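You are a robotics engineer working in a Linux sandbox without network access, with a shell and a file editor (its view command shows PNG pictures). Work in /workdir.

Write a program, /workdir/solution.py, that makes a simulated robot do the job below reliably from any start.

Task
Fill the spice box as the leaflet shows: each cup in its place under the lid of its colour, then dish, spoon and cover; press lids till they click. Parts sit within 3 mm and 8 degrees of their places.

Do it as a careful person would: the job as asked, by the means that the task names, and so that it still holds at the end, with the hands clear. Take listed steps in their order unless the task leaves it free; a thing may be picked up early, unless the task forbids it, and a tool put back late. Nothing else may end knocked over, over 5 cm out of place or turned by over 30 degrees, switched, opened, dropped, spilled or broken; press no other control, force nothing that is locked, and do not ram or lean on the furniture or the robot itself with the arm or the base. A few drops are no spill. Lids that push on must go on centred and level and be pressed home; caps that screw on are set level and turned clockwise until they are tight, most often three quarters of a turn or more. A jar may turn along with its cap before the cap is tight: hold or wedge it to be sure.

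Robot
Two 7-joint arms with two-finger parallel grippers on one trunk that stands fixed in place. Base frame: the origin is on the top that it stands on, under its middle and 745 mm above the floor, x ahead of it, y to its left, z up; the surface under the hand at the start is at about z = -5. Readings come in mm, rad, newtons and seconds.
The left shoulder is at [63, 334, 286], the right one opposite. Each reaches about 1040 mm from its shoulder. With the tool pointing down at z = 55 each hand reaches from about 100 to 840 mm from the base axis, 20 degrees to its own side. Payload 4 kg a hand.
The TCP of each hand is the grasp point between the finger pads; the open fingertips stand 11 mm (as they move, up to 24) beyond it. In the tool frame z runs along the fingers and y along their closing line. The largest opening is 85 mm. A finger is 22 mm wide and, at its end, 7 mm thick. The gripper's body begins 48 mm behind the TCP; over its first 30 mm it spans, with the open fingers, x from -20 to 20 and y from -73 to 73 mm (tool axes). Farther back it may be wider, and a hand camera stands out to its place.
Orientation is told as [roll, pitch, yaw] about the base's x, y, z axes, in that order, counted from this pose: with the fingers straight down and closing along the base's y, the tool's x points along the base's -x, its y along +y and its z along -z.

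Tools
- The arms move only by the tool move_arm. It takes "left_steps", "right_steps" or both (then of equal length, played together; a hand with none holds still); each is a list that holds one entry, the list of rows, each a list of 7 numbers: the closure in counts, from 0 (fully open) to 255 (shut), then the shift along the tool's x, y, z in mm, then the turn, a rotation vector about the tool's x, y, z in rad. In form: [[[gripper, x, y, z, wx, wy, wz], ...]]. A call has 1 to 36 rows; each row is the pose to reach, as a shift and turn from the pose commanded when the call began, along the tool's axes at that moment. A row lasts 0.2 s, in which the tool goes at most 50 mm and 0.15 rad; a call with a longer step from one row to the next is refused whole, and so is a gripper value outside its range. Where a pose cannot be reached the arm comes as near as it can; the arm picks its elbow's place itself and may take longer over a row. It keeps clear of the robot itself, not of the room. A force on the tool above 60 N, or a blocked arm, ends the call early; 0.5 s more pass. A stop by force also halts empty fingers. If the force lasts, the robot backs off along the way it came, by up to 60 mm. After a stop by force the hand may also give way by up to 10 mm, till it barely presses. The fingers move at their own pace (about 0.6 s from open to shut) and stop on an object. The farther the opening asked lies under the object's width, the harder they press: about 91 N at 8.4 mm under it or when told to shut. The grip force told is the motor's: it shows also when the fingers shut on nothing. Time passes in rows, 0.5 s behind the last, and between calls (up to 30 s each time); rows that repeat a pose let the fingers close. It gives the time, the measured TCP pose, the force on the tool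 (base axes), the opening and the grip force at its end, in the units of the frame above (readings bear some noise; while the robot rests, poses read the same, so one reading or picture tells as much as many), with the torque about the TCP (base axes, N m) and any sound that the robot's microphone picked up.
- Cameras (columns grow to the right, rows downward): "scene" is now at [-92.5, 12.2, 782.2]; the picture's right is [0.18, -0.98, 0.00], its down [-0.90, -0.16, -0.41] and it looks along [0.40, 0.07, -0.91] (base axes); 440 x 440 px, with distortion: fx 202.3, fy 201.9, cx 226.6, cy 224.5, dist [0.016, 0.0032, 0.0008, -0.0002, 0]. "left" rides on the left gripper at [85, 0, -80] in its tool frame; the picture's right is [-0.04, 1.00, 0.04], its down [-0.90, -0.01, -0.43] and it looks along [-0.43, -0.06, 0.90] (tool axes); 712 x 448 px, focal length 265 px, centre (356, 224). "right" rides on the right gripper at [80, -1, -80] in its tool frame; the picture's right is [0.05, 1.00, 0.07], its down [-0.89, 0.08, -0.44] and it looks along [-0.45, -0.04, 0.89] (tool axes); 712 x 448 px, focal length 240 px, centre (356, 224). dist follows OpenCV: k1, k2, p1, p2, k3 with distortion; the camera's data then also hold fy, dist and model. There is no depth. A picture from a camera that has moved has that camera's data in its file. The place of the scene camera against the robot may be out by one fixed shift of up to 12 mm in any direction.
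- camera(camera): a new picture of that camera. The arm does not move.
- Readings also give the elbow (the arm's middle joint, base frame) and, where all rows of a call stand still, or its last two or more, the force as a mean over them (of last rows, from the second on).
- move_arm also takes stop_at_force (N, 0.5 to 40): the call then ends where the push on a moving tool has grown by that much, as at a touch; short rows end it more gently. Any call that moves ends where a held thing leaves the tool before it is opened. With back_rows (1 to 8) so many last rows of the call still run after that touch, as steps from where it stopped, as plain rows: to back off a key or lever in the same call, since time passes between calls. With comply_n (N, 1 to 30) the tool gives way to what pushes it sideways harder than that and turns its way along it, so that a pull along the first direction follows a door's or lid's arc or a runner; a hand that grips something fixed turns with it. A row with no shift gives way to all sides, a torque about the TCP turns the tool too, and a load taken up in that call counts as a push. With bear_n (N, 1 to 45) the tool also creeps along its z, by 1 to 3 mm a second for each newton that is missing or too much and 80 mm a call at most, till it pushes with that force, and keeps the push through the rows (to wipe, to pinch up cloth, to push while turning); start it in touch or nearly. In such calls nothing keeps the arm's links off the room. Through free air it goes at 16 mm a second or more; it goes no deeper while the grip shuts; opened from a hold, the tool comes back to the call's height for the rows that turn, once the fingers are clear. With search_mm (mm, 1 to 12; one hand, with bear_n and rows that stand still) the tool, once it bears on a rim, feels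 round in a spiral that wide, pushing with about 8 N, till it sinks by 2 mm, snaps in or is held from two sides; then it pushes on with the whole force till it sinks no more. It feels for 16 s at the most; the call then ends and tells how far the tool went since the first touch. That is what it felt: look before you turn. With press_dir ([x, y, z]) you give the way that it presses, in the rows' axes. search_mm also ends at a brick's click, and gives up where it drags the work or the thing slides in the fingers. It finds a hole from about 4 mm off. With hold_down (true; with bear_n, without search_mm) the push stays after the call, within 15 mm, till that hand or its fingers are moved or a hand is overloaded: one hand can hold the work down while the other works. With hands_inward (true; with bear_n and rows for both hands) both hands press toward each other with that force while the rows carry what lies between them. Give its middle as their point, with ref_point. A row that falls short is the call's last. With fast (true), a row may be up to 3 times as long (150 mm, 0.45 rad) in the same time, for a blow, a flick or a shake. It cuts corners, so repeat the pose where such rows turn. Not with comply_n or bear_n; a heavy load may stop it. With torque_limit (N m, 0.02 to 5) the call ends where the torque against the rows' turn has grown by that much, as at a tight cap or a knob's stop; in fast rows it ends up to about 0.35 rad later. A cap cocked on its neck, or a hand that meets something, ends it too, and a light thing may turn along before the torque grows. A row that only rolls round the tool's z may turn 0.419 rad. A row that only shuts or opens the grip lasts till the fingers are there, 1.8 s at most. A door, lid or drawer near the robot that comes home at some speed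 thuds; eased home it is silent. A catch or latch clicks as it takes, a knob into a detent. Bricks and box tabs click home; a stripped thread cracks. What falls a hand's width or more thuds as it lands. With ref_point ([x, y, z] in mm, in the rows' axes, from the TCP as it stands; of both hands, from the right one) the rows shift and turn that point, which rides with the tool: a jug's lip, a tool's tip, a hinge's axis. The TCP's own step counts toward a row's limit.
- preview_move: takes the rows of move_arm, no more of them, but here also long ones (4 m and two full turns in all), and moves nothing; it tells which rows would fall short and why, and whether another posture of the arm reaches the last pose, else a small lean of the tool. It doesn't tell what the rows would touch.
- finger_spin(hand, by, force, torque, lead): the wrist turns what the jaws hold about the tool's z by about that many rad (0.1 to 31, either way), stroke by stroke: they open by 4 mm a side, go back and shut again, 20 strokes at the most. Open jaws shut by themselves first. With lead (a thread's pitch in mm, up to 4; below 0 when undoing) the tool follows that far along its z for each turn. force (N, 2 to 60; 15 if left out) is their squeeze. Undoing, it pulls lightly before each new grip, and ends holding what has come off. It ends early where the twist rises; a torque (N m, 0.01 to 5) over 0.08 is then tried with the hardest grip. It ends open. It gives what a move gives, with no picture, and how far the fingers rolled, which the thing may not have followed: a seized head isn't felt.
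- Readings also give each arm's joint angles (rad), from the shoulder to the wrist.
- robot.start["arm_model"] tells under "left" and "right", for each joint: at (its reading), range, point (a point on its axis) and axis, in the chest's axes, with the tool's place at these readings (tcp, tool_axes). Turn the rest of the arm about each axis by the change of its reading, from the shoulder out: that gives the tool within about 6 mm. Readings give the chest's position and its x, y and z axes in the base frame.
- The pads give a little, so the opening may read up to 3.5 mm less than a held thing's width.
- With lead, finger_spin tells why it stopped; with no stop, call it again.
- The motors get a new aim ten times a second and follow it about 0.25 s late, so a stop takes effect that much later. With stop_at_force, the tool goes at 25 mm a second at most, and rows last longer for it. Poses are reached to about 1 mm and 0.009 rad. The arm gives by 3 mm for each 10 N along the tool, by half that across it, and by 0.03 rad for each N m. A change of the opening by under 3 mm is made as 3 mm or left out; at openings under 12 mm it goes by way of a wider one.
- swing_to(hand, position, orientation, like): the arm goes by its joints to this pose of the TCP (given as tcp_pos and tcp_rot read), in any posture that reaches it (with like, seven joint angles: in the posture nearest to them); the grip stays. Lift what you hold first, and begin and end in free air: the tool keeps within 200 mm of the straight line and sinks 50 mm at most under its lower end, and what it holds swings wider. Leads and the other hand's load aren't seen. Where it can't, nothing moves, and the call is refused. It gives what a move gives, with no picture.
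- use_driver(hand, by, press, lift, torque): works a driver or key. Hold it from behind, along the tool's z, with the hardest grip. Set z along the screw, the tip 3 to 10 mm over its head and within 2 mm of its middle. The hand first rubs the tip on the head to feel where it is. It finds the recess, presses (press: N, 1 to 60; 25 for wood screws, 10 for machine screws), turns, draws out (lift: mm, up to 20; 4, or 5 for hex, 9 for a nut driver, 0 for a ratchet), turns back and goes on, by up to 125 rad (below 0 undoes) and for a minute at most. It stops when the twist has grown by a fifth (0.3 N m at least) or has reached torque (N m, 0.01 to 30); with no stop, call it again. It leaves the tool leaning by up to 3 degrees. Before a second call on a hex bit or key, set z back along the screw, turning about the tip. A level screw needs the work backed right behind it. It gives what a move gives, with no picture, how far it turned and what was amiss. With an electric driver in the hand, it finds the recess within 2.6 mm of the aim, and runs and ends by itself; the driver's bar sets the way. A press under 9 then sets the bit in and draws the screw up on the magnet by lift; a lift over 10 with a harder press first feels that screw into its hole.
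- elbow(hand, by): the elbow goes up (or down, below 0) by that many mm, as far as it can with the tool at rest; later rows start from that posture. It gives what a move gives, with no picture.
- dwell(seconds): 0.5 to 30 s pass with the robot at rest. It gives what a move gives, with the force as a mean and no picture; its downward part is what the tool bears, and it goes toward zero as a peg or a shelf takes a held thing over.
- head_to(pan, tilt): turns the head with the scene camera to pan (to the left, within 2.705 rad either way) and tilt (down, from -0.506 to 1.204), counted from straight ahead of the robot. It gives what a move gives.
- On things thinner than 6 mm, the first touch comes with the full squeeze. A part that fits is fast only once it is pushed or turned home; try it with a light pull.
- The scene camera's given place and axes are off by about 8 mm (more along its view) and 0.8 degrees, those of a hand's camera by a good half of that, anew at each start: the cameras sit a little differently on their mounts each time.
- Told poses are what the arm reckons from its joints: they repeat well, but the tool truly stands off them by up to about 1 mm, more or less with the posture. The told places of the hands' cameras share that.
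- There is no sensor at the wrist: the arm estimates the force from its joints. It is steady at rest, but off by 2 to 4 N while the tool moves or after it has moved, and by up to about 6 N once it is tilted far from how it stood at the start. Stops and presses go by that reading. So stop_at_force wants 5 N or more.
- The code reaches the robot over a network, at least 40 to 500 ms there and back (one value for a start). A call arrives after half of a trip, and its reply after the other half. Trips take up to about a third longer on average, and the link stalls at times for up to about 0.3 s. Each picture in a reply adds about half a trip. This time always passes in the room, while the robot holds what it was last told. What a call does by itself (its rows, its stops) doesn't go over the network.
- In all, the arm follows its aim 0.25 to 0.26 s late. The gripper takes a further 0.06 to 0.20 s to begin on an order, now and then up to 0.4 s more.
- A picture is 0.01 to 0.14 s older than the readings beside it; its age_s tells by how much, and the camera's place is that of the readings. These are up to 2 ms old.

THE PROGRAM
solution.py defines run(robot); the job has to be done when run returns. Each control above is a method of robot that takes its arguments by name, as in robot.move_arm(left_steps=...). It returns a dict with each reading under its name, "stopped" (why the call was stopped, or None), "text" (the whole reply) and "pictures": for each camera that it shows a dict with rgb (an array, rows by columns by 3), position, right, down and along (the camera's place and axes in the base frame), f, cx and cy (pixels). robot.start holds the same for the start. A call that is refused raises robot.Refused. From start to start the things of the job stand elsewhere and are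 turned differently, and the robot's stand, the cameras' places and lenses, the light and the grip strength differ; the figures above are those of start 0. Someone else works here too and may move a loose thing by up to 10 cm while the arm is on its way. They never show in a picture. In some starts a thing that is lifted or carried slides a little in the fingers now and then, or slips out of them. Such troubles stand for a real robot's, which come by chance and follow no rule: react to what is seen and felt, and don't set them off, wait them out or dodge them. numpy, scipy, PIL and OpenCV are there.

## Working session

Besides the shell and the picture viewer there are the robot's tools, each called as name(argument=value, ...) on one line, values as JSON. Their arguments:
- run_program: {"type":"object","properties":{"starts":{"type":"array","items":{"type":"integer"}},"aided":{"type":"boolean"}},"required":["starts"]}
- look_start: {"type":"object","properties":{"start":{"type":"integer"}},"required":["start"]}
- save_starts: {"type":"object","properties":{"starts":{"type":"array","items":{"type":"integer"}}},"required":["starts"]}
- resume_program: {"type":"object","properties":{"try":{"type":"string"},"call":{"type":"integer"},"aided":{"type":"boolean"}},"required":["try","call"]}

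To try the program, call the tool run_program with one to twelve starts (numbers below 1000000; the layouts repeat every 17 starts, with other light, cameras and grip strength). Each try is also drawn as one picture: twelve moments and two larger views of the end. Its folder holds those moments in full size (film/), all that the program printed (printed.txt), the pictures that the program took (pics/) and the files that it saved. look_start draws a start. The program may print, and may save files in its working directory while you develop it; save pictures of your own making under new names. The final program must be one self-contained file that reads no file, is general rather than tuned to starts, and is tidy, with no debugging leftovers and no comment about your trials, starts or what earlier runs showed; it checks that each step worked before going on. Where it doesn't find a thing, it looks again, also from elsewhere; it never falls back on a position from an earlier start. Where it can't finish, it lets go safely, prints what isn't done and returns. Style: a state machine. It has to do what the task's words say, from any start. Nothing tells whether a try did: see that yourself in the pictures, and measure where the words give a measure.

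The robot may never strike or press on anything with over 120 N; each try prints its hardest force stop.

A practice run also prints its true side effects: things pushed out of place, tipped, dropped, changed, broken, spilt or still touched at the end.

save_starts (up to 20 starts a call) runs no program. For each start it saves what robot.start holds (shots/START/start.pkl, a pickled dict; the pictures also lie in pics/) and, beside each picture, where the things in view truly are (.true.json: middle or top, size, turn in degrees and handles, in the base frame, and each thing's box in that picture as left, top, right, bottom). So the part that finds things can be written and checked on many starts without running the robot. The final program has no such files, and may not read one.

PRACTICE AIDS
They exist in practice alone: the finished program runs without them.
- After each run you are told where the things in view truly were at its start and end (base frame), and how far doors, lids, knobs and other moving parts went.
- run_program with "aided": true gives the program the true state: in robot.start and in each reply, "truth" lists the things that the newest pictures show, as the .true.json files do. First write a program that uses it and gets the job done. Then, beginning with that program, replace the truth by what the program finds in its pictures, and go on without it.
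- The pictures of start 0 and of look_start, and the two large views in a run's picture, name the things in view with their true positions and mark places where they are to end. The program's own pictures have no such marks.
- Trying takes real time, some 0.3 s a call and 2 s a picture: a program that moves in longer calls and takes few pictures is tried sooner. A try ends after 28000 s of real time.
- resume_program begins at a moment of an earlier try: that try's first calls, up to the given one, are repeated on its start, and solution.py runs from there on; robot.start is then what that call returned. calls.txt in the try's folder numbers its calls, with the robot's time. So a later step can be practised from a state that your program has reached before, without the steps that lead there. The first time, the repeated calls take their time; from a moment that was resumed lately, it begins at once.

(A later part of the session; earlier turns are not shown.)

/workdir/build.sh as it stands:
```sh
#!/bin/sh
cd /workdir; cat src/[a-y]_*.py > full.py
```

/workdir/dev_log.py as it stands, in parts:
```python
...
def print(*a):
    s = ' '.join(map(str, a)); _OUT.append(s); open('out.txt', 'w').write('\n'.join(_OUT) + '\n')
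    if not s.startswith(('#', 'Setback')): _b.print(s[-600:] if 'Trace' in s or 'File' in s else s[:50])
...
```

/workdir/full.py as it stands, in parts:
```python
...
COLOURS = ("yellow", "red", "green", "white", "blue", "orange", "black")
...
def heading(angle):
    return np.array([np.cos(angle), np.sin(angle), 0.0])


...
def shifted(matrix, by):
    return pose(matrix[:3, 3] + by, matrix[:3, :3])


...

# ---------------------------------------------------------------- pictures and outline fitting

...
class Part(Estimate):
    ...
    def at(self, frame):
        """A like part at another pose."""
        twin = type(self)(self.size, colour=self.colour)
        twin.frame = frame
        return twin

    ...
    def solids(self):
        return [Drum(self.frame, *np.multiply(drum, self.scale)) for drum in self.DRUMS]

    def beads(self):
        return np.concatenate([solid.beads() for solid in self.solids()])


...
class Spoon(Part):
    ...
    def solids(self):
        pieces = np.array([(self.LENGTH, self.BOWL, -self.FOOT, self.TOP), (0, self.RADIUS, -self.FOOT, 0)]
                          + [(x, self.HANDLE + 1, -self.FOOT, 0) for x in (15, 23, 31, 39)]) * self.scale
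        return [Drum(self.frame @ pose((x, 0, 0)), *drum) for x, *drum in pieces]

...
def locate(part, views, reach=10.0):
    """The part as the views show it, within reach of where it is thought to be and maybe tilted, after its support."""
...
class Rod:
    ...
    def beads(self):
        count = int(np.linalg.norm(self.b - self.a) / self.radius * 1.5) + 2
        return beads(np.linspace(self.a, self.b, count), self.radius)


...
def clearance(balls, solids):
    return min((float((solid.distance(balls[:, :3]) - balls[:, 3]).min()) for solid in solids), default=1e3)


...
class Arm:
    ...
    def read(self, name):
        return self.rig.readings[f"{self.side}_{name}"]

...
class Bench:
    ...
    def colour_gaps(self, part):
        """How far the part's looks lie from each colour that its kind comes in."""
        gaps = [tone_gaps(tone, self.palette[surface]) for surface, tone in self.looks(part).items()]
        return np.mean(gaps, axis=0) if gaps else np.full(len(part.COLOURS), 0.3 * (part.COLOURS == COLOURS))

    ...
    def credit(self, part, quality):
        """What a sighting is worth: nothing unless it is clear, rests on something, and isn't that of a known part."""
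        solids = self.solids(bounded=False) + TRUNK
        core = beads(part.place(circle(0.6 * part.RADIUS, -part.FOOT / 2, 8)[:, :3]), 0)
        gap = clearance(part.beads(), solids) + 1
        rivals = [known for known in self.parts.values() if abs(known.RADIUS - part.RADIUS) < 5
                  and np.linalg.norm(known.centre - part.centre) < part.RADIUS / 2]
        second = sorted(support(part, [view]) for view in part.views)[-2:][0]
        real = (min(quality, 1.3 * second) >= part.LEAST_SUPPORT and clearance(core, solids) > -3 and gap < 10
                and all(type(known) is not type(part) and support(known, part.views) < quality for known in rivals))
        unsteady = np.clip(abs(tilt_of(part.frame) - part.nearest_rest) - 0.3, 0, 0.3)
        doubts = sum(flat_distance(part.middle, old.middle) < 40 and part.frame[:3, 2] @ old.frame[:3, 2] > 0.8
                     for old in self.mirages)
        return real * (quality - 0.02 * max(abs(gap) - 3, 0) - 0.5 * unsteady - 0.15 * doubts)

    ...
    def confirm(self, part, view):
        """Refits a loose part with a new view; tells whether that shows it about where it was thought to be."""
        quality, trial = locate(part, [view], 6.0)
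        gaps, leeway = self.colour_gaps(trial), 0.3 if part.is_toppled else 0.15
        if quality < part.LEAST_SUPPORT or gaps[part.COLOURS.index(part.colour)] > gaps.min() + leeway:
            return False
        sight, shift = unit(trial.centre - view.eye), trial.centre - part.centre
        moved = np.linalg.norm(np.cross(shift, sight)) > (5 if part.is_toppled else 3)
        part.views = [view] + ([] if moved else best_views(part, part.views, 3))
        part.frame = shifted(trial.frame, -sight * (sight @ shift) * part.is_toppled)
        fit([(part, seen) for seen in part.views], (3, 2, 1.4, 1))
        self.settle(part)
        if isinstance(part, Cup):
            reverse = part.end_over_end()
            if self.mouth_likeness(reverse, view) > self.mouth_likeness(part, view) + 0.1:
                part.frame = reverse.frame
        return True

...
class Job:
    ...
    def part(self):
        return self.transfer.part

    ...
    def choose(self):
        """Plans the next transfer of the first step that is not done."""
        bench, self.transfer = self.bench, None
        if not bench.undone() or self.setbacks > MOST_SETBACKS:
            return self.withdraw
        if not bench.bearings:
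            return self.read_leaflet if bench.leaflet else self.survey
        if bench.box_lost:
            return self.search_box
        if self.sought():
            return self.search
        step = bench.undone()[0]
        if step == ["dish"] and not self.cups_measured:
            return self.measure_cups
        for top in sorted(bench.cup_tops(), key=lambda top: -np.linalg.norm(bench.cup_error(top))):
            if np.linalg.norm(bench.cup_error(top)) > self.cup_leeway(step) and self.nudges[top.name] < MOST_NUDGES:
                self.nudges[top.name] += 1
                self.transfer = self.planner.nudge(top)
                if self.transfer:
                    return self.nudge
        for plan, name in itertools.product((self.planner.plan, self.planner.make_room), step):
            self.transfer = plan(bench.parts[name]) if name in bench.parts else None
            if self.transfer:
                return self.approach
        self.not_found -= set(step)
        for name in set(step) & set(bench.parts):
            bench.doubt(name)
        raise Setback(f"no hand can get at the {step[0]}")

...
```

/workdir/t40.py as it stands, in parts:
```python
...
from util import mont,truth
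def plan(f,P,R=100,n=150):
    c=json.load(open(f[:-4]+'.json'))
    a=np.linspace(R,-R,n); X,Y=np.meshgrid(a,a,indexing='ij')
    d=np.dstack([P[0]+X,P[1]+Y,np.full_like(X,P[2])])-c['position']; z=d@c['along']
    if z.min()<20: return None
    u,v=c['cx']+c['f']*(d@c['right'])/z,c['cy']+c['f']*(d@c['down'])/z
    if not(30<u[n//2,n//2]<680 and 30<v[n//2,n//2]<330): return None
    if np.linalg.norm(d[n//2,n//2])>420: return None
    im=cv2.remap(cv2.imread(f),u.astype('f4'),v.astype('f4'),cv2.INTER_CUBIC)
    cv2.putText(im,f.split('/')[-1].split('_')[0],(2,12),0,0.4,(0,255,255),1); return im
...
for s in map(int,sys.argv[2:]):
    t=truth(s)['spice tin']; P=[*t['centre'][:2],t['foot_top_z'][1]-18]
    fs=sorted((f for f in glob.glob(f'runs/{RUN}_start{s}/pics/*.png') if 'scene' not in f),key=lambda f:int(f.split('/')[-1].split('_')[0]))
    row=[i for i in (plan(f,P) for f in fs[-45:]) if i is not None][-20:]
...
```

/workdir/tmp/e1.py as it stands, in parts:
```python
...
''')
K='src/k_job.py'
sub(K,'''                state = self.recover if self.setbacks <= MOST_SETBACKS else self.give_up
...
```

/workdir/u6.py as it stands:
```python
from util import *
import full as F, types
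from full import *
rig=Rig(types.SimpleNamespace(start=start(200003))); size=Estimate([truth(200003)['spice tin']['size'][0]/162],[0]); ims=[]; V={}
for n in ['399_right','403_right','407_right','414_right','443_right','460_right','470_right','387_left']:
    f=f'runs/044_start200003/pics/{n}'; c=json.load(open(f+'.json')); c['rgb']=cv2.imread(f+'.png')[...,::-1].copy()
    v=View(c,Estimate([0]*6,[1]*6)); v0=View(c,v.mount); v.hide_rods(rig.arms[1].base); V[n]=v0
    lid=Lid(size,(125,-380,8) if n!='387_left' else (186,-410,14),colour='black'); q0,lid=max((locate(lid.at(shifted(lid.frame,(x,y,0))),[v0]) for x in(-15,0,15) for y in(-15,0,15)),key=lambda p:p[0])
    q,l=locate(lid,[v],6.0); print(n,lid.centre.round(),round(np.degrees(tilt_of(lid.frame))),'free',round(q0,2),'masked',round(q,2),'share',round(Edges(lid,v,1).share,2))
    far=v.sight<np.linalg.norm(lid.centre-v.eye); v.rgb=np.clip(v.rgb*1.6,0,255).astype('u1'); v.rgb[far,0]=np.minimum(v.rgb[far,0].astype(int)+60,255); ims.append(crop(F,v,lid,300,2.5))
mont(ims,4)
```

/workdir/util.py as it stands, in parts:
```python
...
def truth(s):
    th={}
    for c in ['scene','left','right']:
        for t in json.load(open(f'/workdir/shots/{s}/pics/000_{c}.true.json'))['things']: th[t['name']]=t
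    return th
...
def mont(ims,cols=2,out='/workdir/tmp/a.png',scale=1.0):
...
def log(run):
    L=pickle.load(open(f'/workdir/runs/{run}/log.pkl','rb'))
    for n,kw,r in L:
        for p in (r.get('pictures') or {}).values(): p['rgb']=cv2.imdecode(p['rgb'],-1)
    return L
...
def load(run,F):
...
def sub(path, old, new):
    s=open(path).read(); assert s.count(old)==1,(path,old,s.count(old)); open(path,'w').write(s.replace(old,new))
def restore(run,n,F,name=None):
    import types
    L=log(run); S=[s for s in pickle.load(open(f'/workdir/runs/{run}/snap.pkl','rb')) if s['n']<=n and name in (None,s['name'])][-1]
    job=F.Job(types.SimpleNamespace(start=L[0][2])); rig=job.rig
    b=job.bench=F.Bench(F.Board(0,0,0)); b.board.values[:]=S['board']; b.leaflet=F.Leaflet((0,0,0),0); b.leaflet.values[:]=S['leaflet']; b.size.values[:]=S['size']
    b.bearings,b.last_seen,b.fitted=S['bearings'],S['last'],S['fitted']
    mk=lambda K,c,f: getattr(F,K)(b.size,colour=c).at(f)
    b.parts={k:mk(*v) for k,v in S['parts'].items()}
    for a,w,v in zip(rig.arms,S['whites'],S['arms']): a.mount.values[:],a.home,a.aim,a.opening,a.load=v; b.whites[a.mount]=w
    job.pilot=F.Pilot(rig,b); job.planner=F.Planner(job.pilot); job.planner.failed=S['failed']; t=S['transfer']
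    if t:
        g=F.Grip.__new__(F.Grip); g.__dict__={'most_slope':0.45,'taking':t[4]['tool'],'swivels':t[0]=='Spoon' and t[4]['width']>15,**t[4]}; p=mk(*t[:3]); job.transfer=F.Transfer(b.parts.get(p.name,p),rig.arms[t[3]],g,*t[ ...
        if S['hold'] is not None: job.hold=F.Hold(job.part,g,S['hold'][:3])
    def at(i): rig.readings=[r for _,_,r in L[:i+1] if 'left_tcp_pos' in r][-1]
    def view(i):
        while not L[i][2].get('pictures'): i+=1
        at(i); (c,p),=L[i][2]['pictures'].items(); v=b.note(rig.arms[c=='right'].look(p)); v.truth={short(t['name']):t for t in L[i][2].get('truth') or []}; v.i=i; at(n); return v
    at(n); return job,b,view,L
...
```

```bash
cd /workdir && sed -i 's/(125,-380,8)/(107,-412,6)/; s/for x in(-15,0,15) for y in(-15,0,15)/for x in(0,) for y in(0,)/' u6.py && python3 u6.py; grep -n "lenience" solution.py; cat > u7.py <<'EOF'
from util import *
import util, full as F, glob, sys
from full import *
R=[]
for d in sorted(sum((glob.glob(f'runs/{k}_*') for k in sys.argv[2:]),[])):
    run=d.split('/')[1]; L=log(run); util.log=lambda r:L
    SN=pickle.load(open(d+'/snap.pkl','rb'))
    for s,nx in zip(SN,SN[1:]):
        if s['name']!='approach' or not any(r.get('pictures') for _,_,r in L[s['n']+1:nx['n']+1]): continue
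        job,b,view,_=restore(run,s['n'],F,'approach'); v=view(s['n']+1); p=job.part
        def sc(p):
            q,t=locate(p,[v],6.0); g=b.colour_gaps(t); return q, bool(g[p.COLOURS.index(p.colour)]<=g.min()+0.15)
        ph=[]
        for k in range(3):
            g=p.at(shifted(p.frame,heading(k*2.1+s['n'])*(2*p.RADIUS+14+50*(not p.ROUND))))
            if clearance(g.beads(),[x for o in b.parts.values() for x in o.solids()])>4: ph.append(sc(g))
        R.append((run,p.name,p.is_toppled,nx['name'],sc(p),ph,p.LEAST_SUPPORT))
pickle.dump(R,open(sys.argv[1],'wb'))
EOF
(python3 u7.py tmp/q1.pkl 039 033 & python3 u7.py tmp/q2.pkl 035 032; wait); python3 - <<'EOF'
import pickle,numpy as np
R=pickle.load(open('/workdir/tmp/q1.pkl','rb'))+pickle.load(open('/workdir/tmp/q2.pkl','rb')); print(len(R))
for k in ['cup','lid','black cup','black lid','spoon','dish','cover']:
    S=[r for r in R if r[1].endswith(k) and not r[2]]
    real=np.array([r[4][0]/r[6] for r in S if r[3]=='grasp']); ph=np.array([q*c/r[6] for r in S for q,c in r[5]]+[0])
    print(k,len(real),'real',np.percentile(real,[0,5,50]).round(2),'bare',len(ph),[int((ph>=t).sum()) for t in(.6,.7,.8,1)])
print([(r[1],round(r[4][0]/r[6],2),r[4][1]) for r in R if r[3]!='grasp' and not r[2]])
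EOF
```

```text
399_right [ 112. -413.   12.] 1 free 0.37 masked 0.35 share 1.0
403_right [ 110. -422.    1.] 1 free 0.34 masked 0.34 share 1.0
407_right [ 109. -415.    9.] 3 free 0.27 masked 0.27 share 1.0
414_right [ 110. -422.   11.] 3 free 0.24 masked 0.24 share 1.0
443_right [ 116. -420.   14.] 13 free 0.29 masked 0.29 share 1.0
460_right [ 109. -416.   11.] 1 free 0.29 masked 0.29 share 1.0
470_right [ 110. -417.   13.] 3 free 0.25 masked 0.25 share 1.0
387_left [ 184. -410.   11.] 13 free 0.47 masked 0.47 share 1.0
1347:        self.lenience = 0.25
1464:        self.lenience = 0.0
1512:        credits = [[credit + self.lenience - 0.15] for credit, _ in found]
2083:        self.bench.lenience += 0.15
2293:        self.setbacks, bench.lenience = 0, 0.0
965
cup 410 real [1.44 1.89 2.23] bare 984 [0, 0, 0, 0]
lid 372 real [1.2  1.78 2.39] bare 882 [4, 2, 2, 0]
black cup 52 real [2.15 2.2  2.41] bare 142 [0, 0, 0, 0]
black lid 59 real [1.2  1.66 2.34] bare 155 [1, 0, 0, 0]
spoon 60 real [1.35 1.53 1.97] bare 143 [9, 1, 0, 0]
dish 48 real [2.   2.08 2.26] bare 75 [2, 1, 1, 0]
cover 48 real [1.7  1.82 1.92] bare 74 [1, 0, 0, 0]
[('spoon', np.float64(2.51), True), ('black lid', np.float64(1.37), True), ('spoon', np.float64(2.31), True), ('spoon', np.float64(1.72), True), ('red cup', np.float64(2.38), True), ('spoon', np.float64(1.75), True), ('spoon', np.float64(1.55), True), ('red cup', np.float64(0.09), False), ('white cup', np.float64(2.4), True), ('orange cup', np.float64(2.28), True), ('spoon', np.float64(1.98), True), ('yellow cup', np.float64(0.18), False), ('spoon', np.float64(2.18), True), ('white cup', np.float64(2.13), True), ('white cup', np.float64(2.27), True), ('spoon', np.float64(2.29), True), ('dish', np.float64(0.09), True), ('dish', np.float64(2.24),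 True), ('black lid', np.float64(1.62), True), ('white cup', np.float64(1.81), True), ('white cup', np.float64(2.28), True), ('spoon', np.float64(1.73), True), ('spoon', np.float64(1.24), True), ('white cup', np.float64(0.17), True)]
```

```bash
cd /workdir && python3 - <<'EOF'
from util import sub
sub('src/h_bench.py','''        gaps, leeway = self.colour_gaps(trial), 0.3 if part.is_toppled else 0.15
        if quality < part.LEAST_SUPPORT or gaps''','''        gaps = self.colour_gaps(trial)
        strictness, leeway = (1.0, 0.3) if part.is_toppled else (0.7, 0.15)
        if quality < strictness * part.LEAST_SUPPORT or gaps''')
sub('src/h_bench.py','''        self.lenience = 0.25
''','''        self.lenience, self.strictness = 0.25, 1.0
''')
sub('src/h_bench.py','''        real = (min(quality, 1.3 * second) >= part.LEAST_SUPPORT and clearance(core, solids) > -3 and gap < 10
''','''        real = (min(quality, 1.3 * second) >= self.strictness * part.LEAST_SUPPORT
                and clearance(core, solids) > -3 and gap < 10
''')
sub('src/k_job.py','''        self.bench.lenience += 0.15
''','''        self.bench.lenience += 0.15
        self.bench.strictness *= 0.85
''')
sub('src/k_job.py','self.setbacks, bench.lenience = 0, 0.0','self.setbacks, bench.lenience, bench.strictness = 0, 0.0, 1.0')
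EOF
sh build.sh; diff solution.py full.py; awk 'length>120' full.py
cat > u8.py <<'EOF'
import sys,glob,json,numpy as np,cv2
from util import mont,truth
src=open('t40.py').read(); exec(src[src.index('def plan'):src.index('ims=[]')])
RUN=sys.argv[1]; ims=[]
for s in map(int,sys.argv[3:]):
    t=truth(s)['spice tin']; k=t['size'][0]/162; P=[*t['centre'][:2],t['foot_top_z'][1]-24]
    fs=sorted((f for f in glob.glob(f'runs/{RUN}_start{s}/pics/*.png') if 'scene' not in f),key=lambda f:int(f.split('/')[-1].split('_')[0]))
    row=[i for i in (plan(f,P,95*k,140) for f in fs[14:]) if i is not None]
    def col(i):
        h=cv2.cvtColor(i[30:110,30:110],cv2.COLOR_BGR2HSV); return ((h[...,0]>50)&(h[...,0]<85)&(h[...,1]>90)).mean()
    g=[j for j,i in enumerate(row) if j>15 and col(i)>0.02]
    row=[row[max(g[0]-6,0)],row[max(g[0]-5,0)]]+row[-9:]
    row[0]=row[0].copy(); cv2.putText(row[0],str(s),(2,135),0,0.5,(255,255,255),1); ims+=row
mont(ims,11,out=sys.argv[2])
EOF
python3 u8.py 044 tmp/end_a.png 200001 200002 200004 200005 200006 200007 200008 200009 200010 200011 200012; RUN=044 python3 - <<'EOF'
import sys,glob,json,numpy as np,cv2
from util import mont,truth
src=open('t40.py').read(); exec(src[src.index('def plan'):src.index('ims=[]')])
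fs=sorted((f for f in glob.glob(f'runs/044_start200004/pics/*.png') if 'scene' not in f),key=lambda f:int(f.split('/')[-1].split('_')[0]))
row=[i for i in (plan(f,[464,222,45],100,210) for f in fs) if i is not None]
mont(row[-35:],7,out='tmp/end_b.png')
EOF
```

```text
1347c1347
<         self.lenience = 0.25
---
>         self.lenience, self.strictness = 0.25, 1.0
1474c1474,1475
<         real = (min(quality, 1.3 * second) >= part.LEAST_SUPPORT and clearance(core, solids) > -3 and gap < 10
---
>         real = (min(quality, 1.3 * second) >= self.strictness * part.LEAST_SUPPORT
>                 and clearance(core, solids) > -3 and gap < 10
1550,1551c1551,1553
<         gaps, leeway = self.colour_gaps(trial), 0.3 if part.is_toppled else 0.15
<         if quality < part.LEAST_SUPPORT or gaps[part.COLOURS.index(part.colour)] > gaps.min() + leeway:
---
>         gaps = self.colour_gaps(trial)
>         strictness, leeway = (1.0, 0.3) if part.is_toppled else (0.7, 0.15)
>         if quality < strictness * part.LEAST_SUPPORT or gaps[part.COLOURS.index(part.colour)] > gaps.min() + leeway:
2083a2086
>         self.bench.strictness *= 0.85
2293c2296
<         self.setbacks, bench.lenience = 0, 0.0
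---
>         self.setbacks, bench.lenience, bench.strictness = 0, 0.0, 1.0
```

View /workdir/tmp/end_a.png

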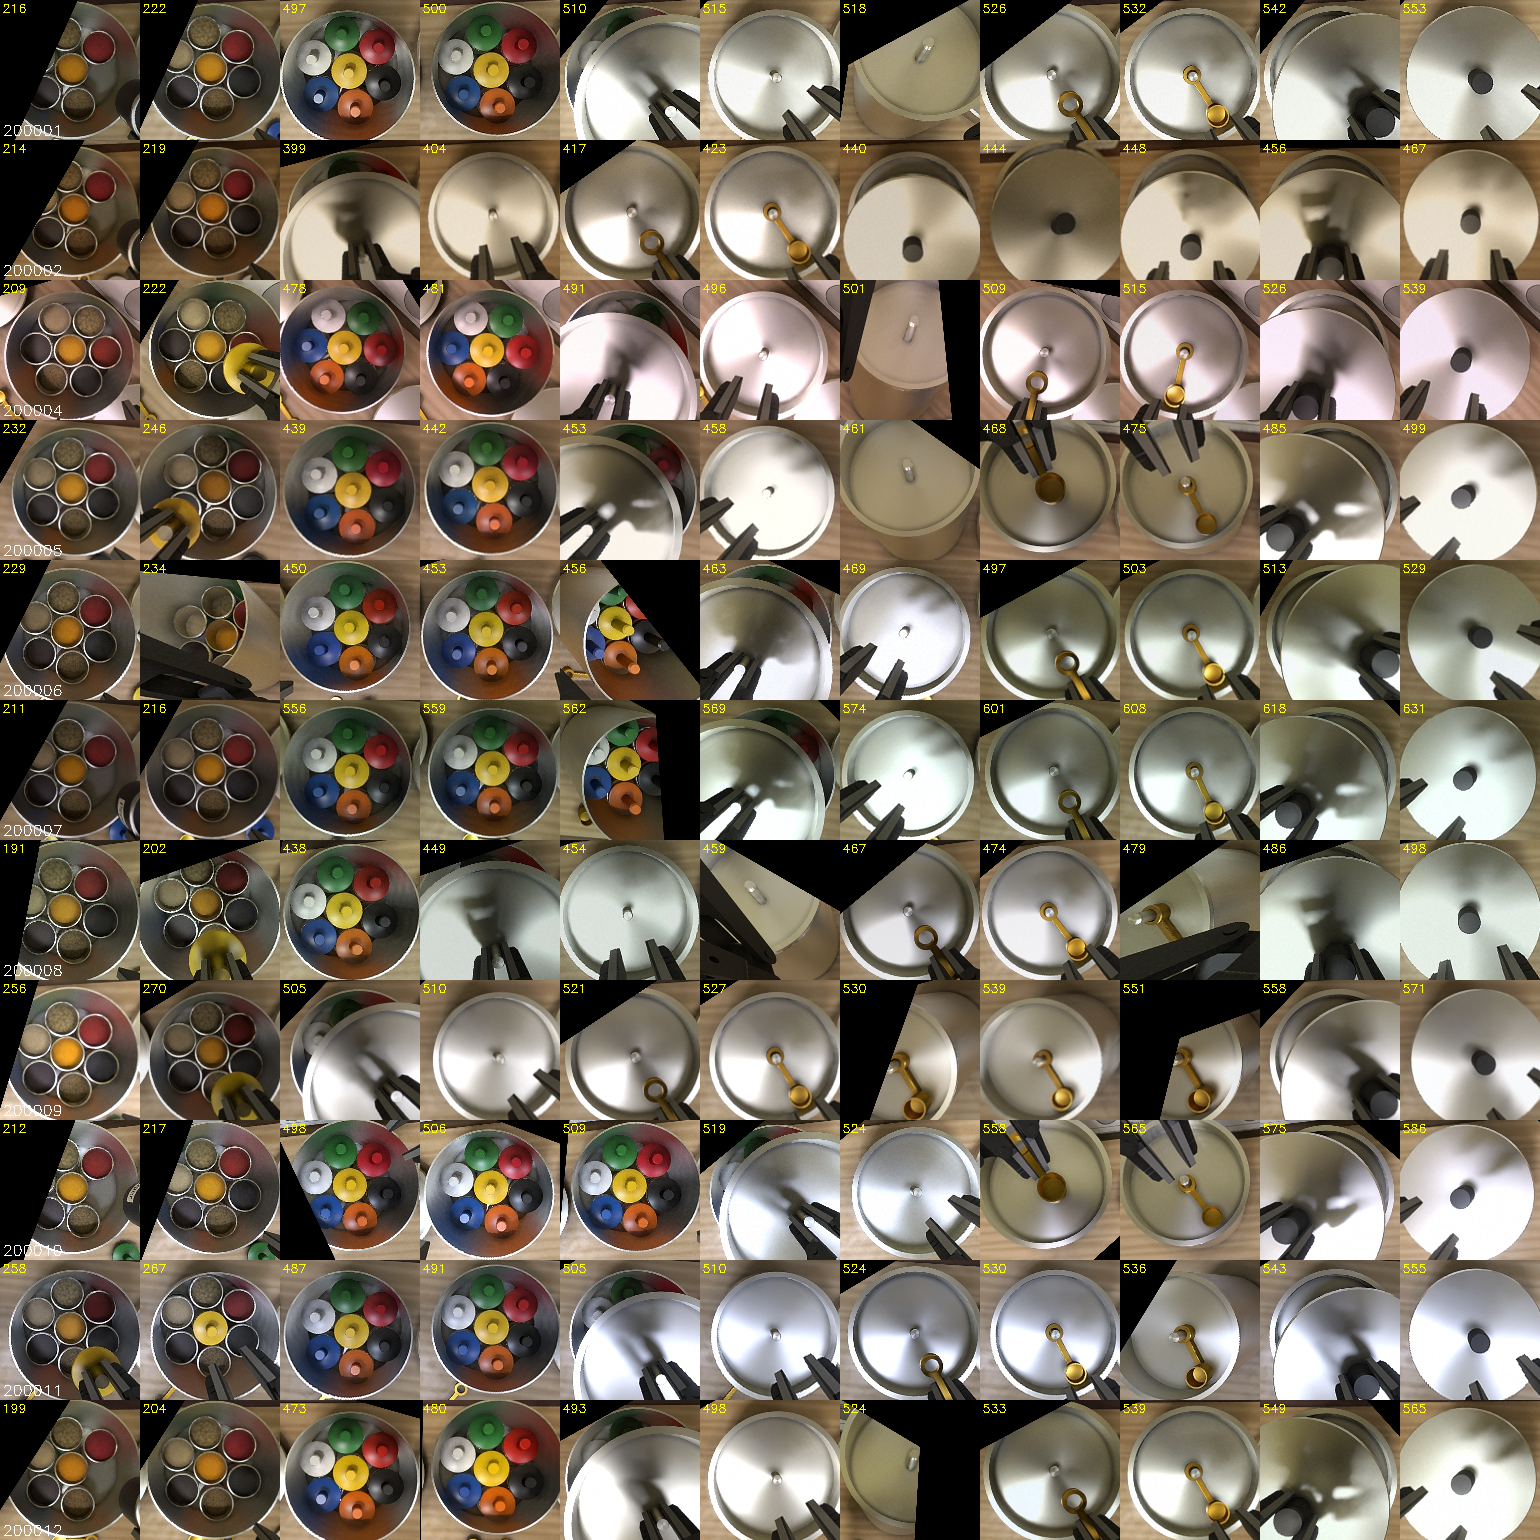

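View /workdir/tmp/end_b.png

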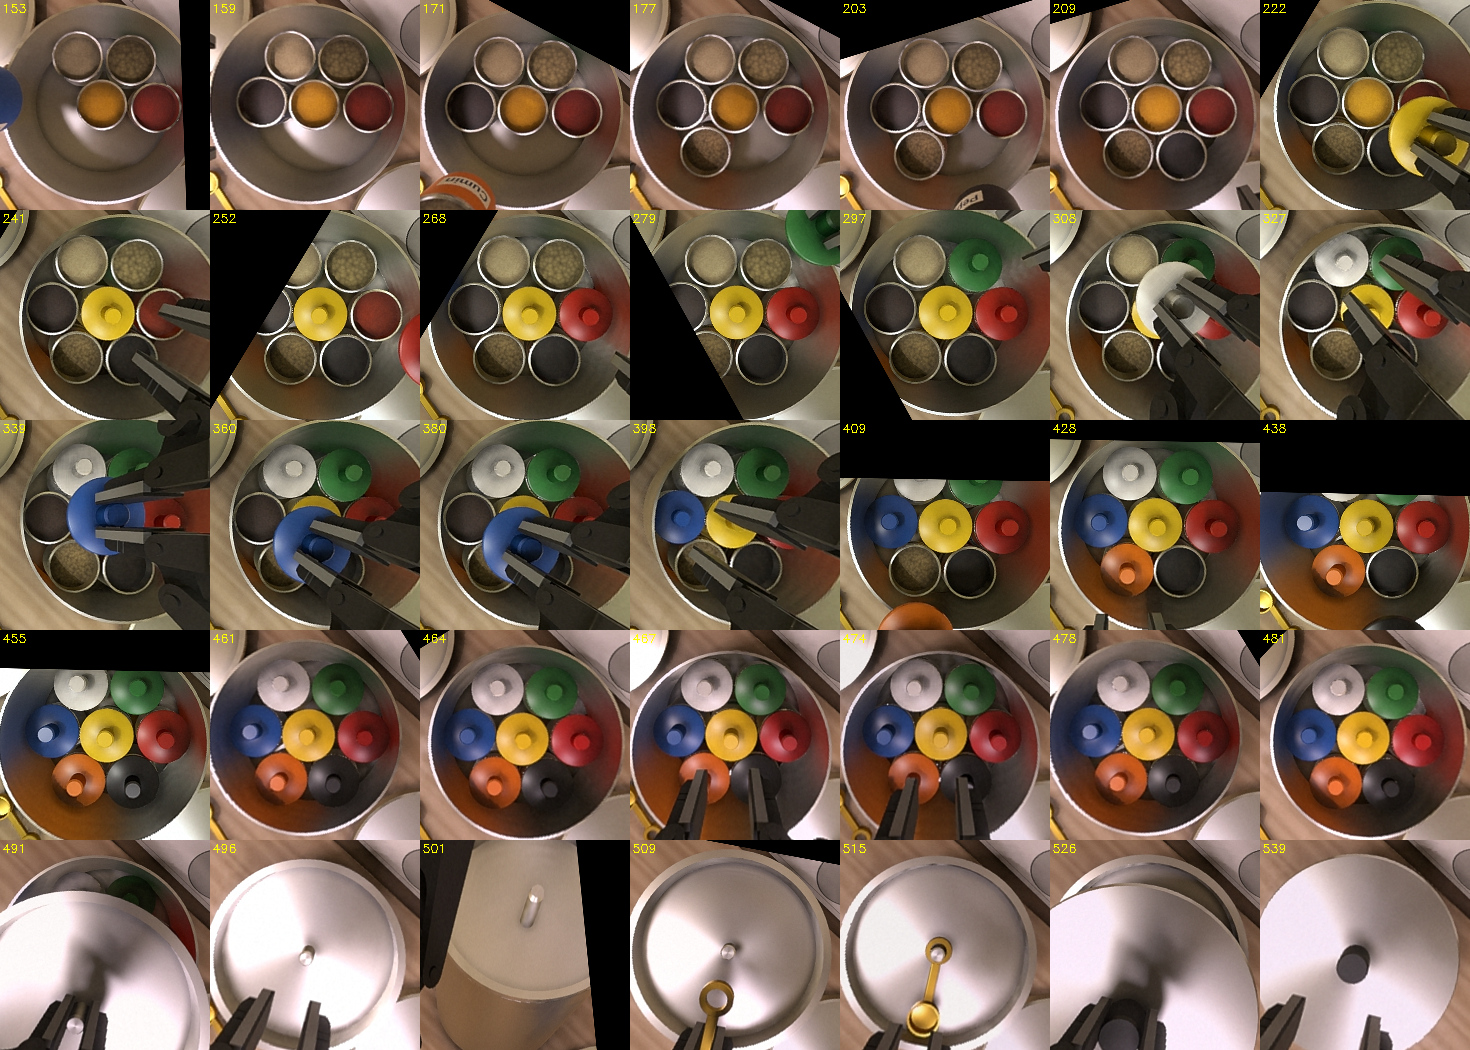

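```bash
cd /workdir && cp full.py solution.py && python3 -m py_compile solution.py && cp solution.py tmp/good_045.py
```

```text
(no output)
```

run_program(starts=[200003])

```text
start 200003: the program ran to its end; ended at 1083 s after 600 calls; force stops 0; side effects: none; picture: runs/046_start200003/film.png
truly, at the start (base frame, mm): spice tin middle [397.0, -206.0, 44.0], turned -80.0 degrees; yellow turmeric cup middle [127.0, 9.0, 17.0], turned 71.0 degrees; red chilli cup middle [338.0, 230.0, 22.0], turned 104.0 degrees; green coriander cup middle [103.0, -92.0, 17.0], turned 173.0 degrees; white ginger cup middle [239.0, -114.0, 25.0], turned 81.0 degrees; blue mustard cup middle [234.0, -19.0, 25.0], turned 68.0 degrees; orange cumin cup middle [291.0, 113.0, 25.0], turned -101.0 degrees; black pepper cup middle [491.0, 202.0, 23.0], turned -32.0 degrees; inner dish middle [393.0, -4.0, 16.0], turned -67.0 degrees; brass spice spoon middle [239.0, -209.0, 12.0], turned 93.0 degrees; yellow cup lid middle [239.0, -291.0, 18.0], turned 160.0 degrees; red cup lid middle [478.0, -583.0, 18.0], turned 108.0 degrees; green cup lid middle [330.0, -569.0, 18.0], turned 59.0 degrees; blue cup lid middle [264.0, -370.0, 18.0], turned -11.0 degrees; orange cup lid middle [403.0, -558.0, 18.0], turned 158.0 degrees; black cup lid middle [186.0, -410.0, 14.0], turned -18.0 degrees
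truly, at the end (base frame, mm): spice tin middle [398.0, -207.0, 44.0], turned -79.0 degrees; inner dish middle [398.0, -207.0, 75.0], turned -88.0 degrees; brass spice spoon middle [372.0, -225.0, 75.0], turned -146.0 degrees; spice tin cover middle [398.0, -207.0, 89.0], turned -113.0 degrees; yellow towel middle [68.0, -895.0, 20.0], its own corners [[98.0, -1002.0, 0.0], [144.0, -944.0, 14.0], [6.0, -773.0, 0.0], [103.0, -967.0, 42.0]], 18% lying open
Setback in carry: the left arm was stopped on its way: stopped in row 5 (left hand): the held thing left the tool; the commanded pose is now the measured one
Setback in grasp: the fingers shut to 0.0 mm on the orange lid
Setback in carry: the left arm was stopped on its way: stopped in row 5 (left hand): the held thing left the tool; the commanded pose is now the measured one
Setback in approach: the black lid lies a little differently
Setback in approach: the black lid lies a little differently
Setback in approach: the black lid lies a little differently
Setback in choose: no hand can get at the black lid
Setback in sight: the black lid has slid in the fingers
The spice box is filled and closed.
```

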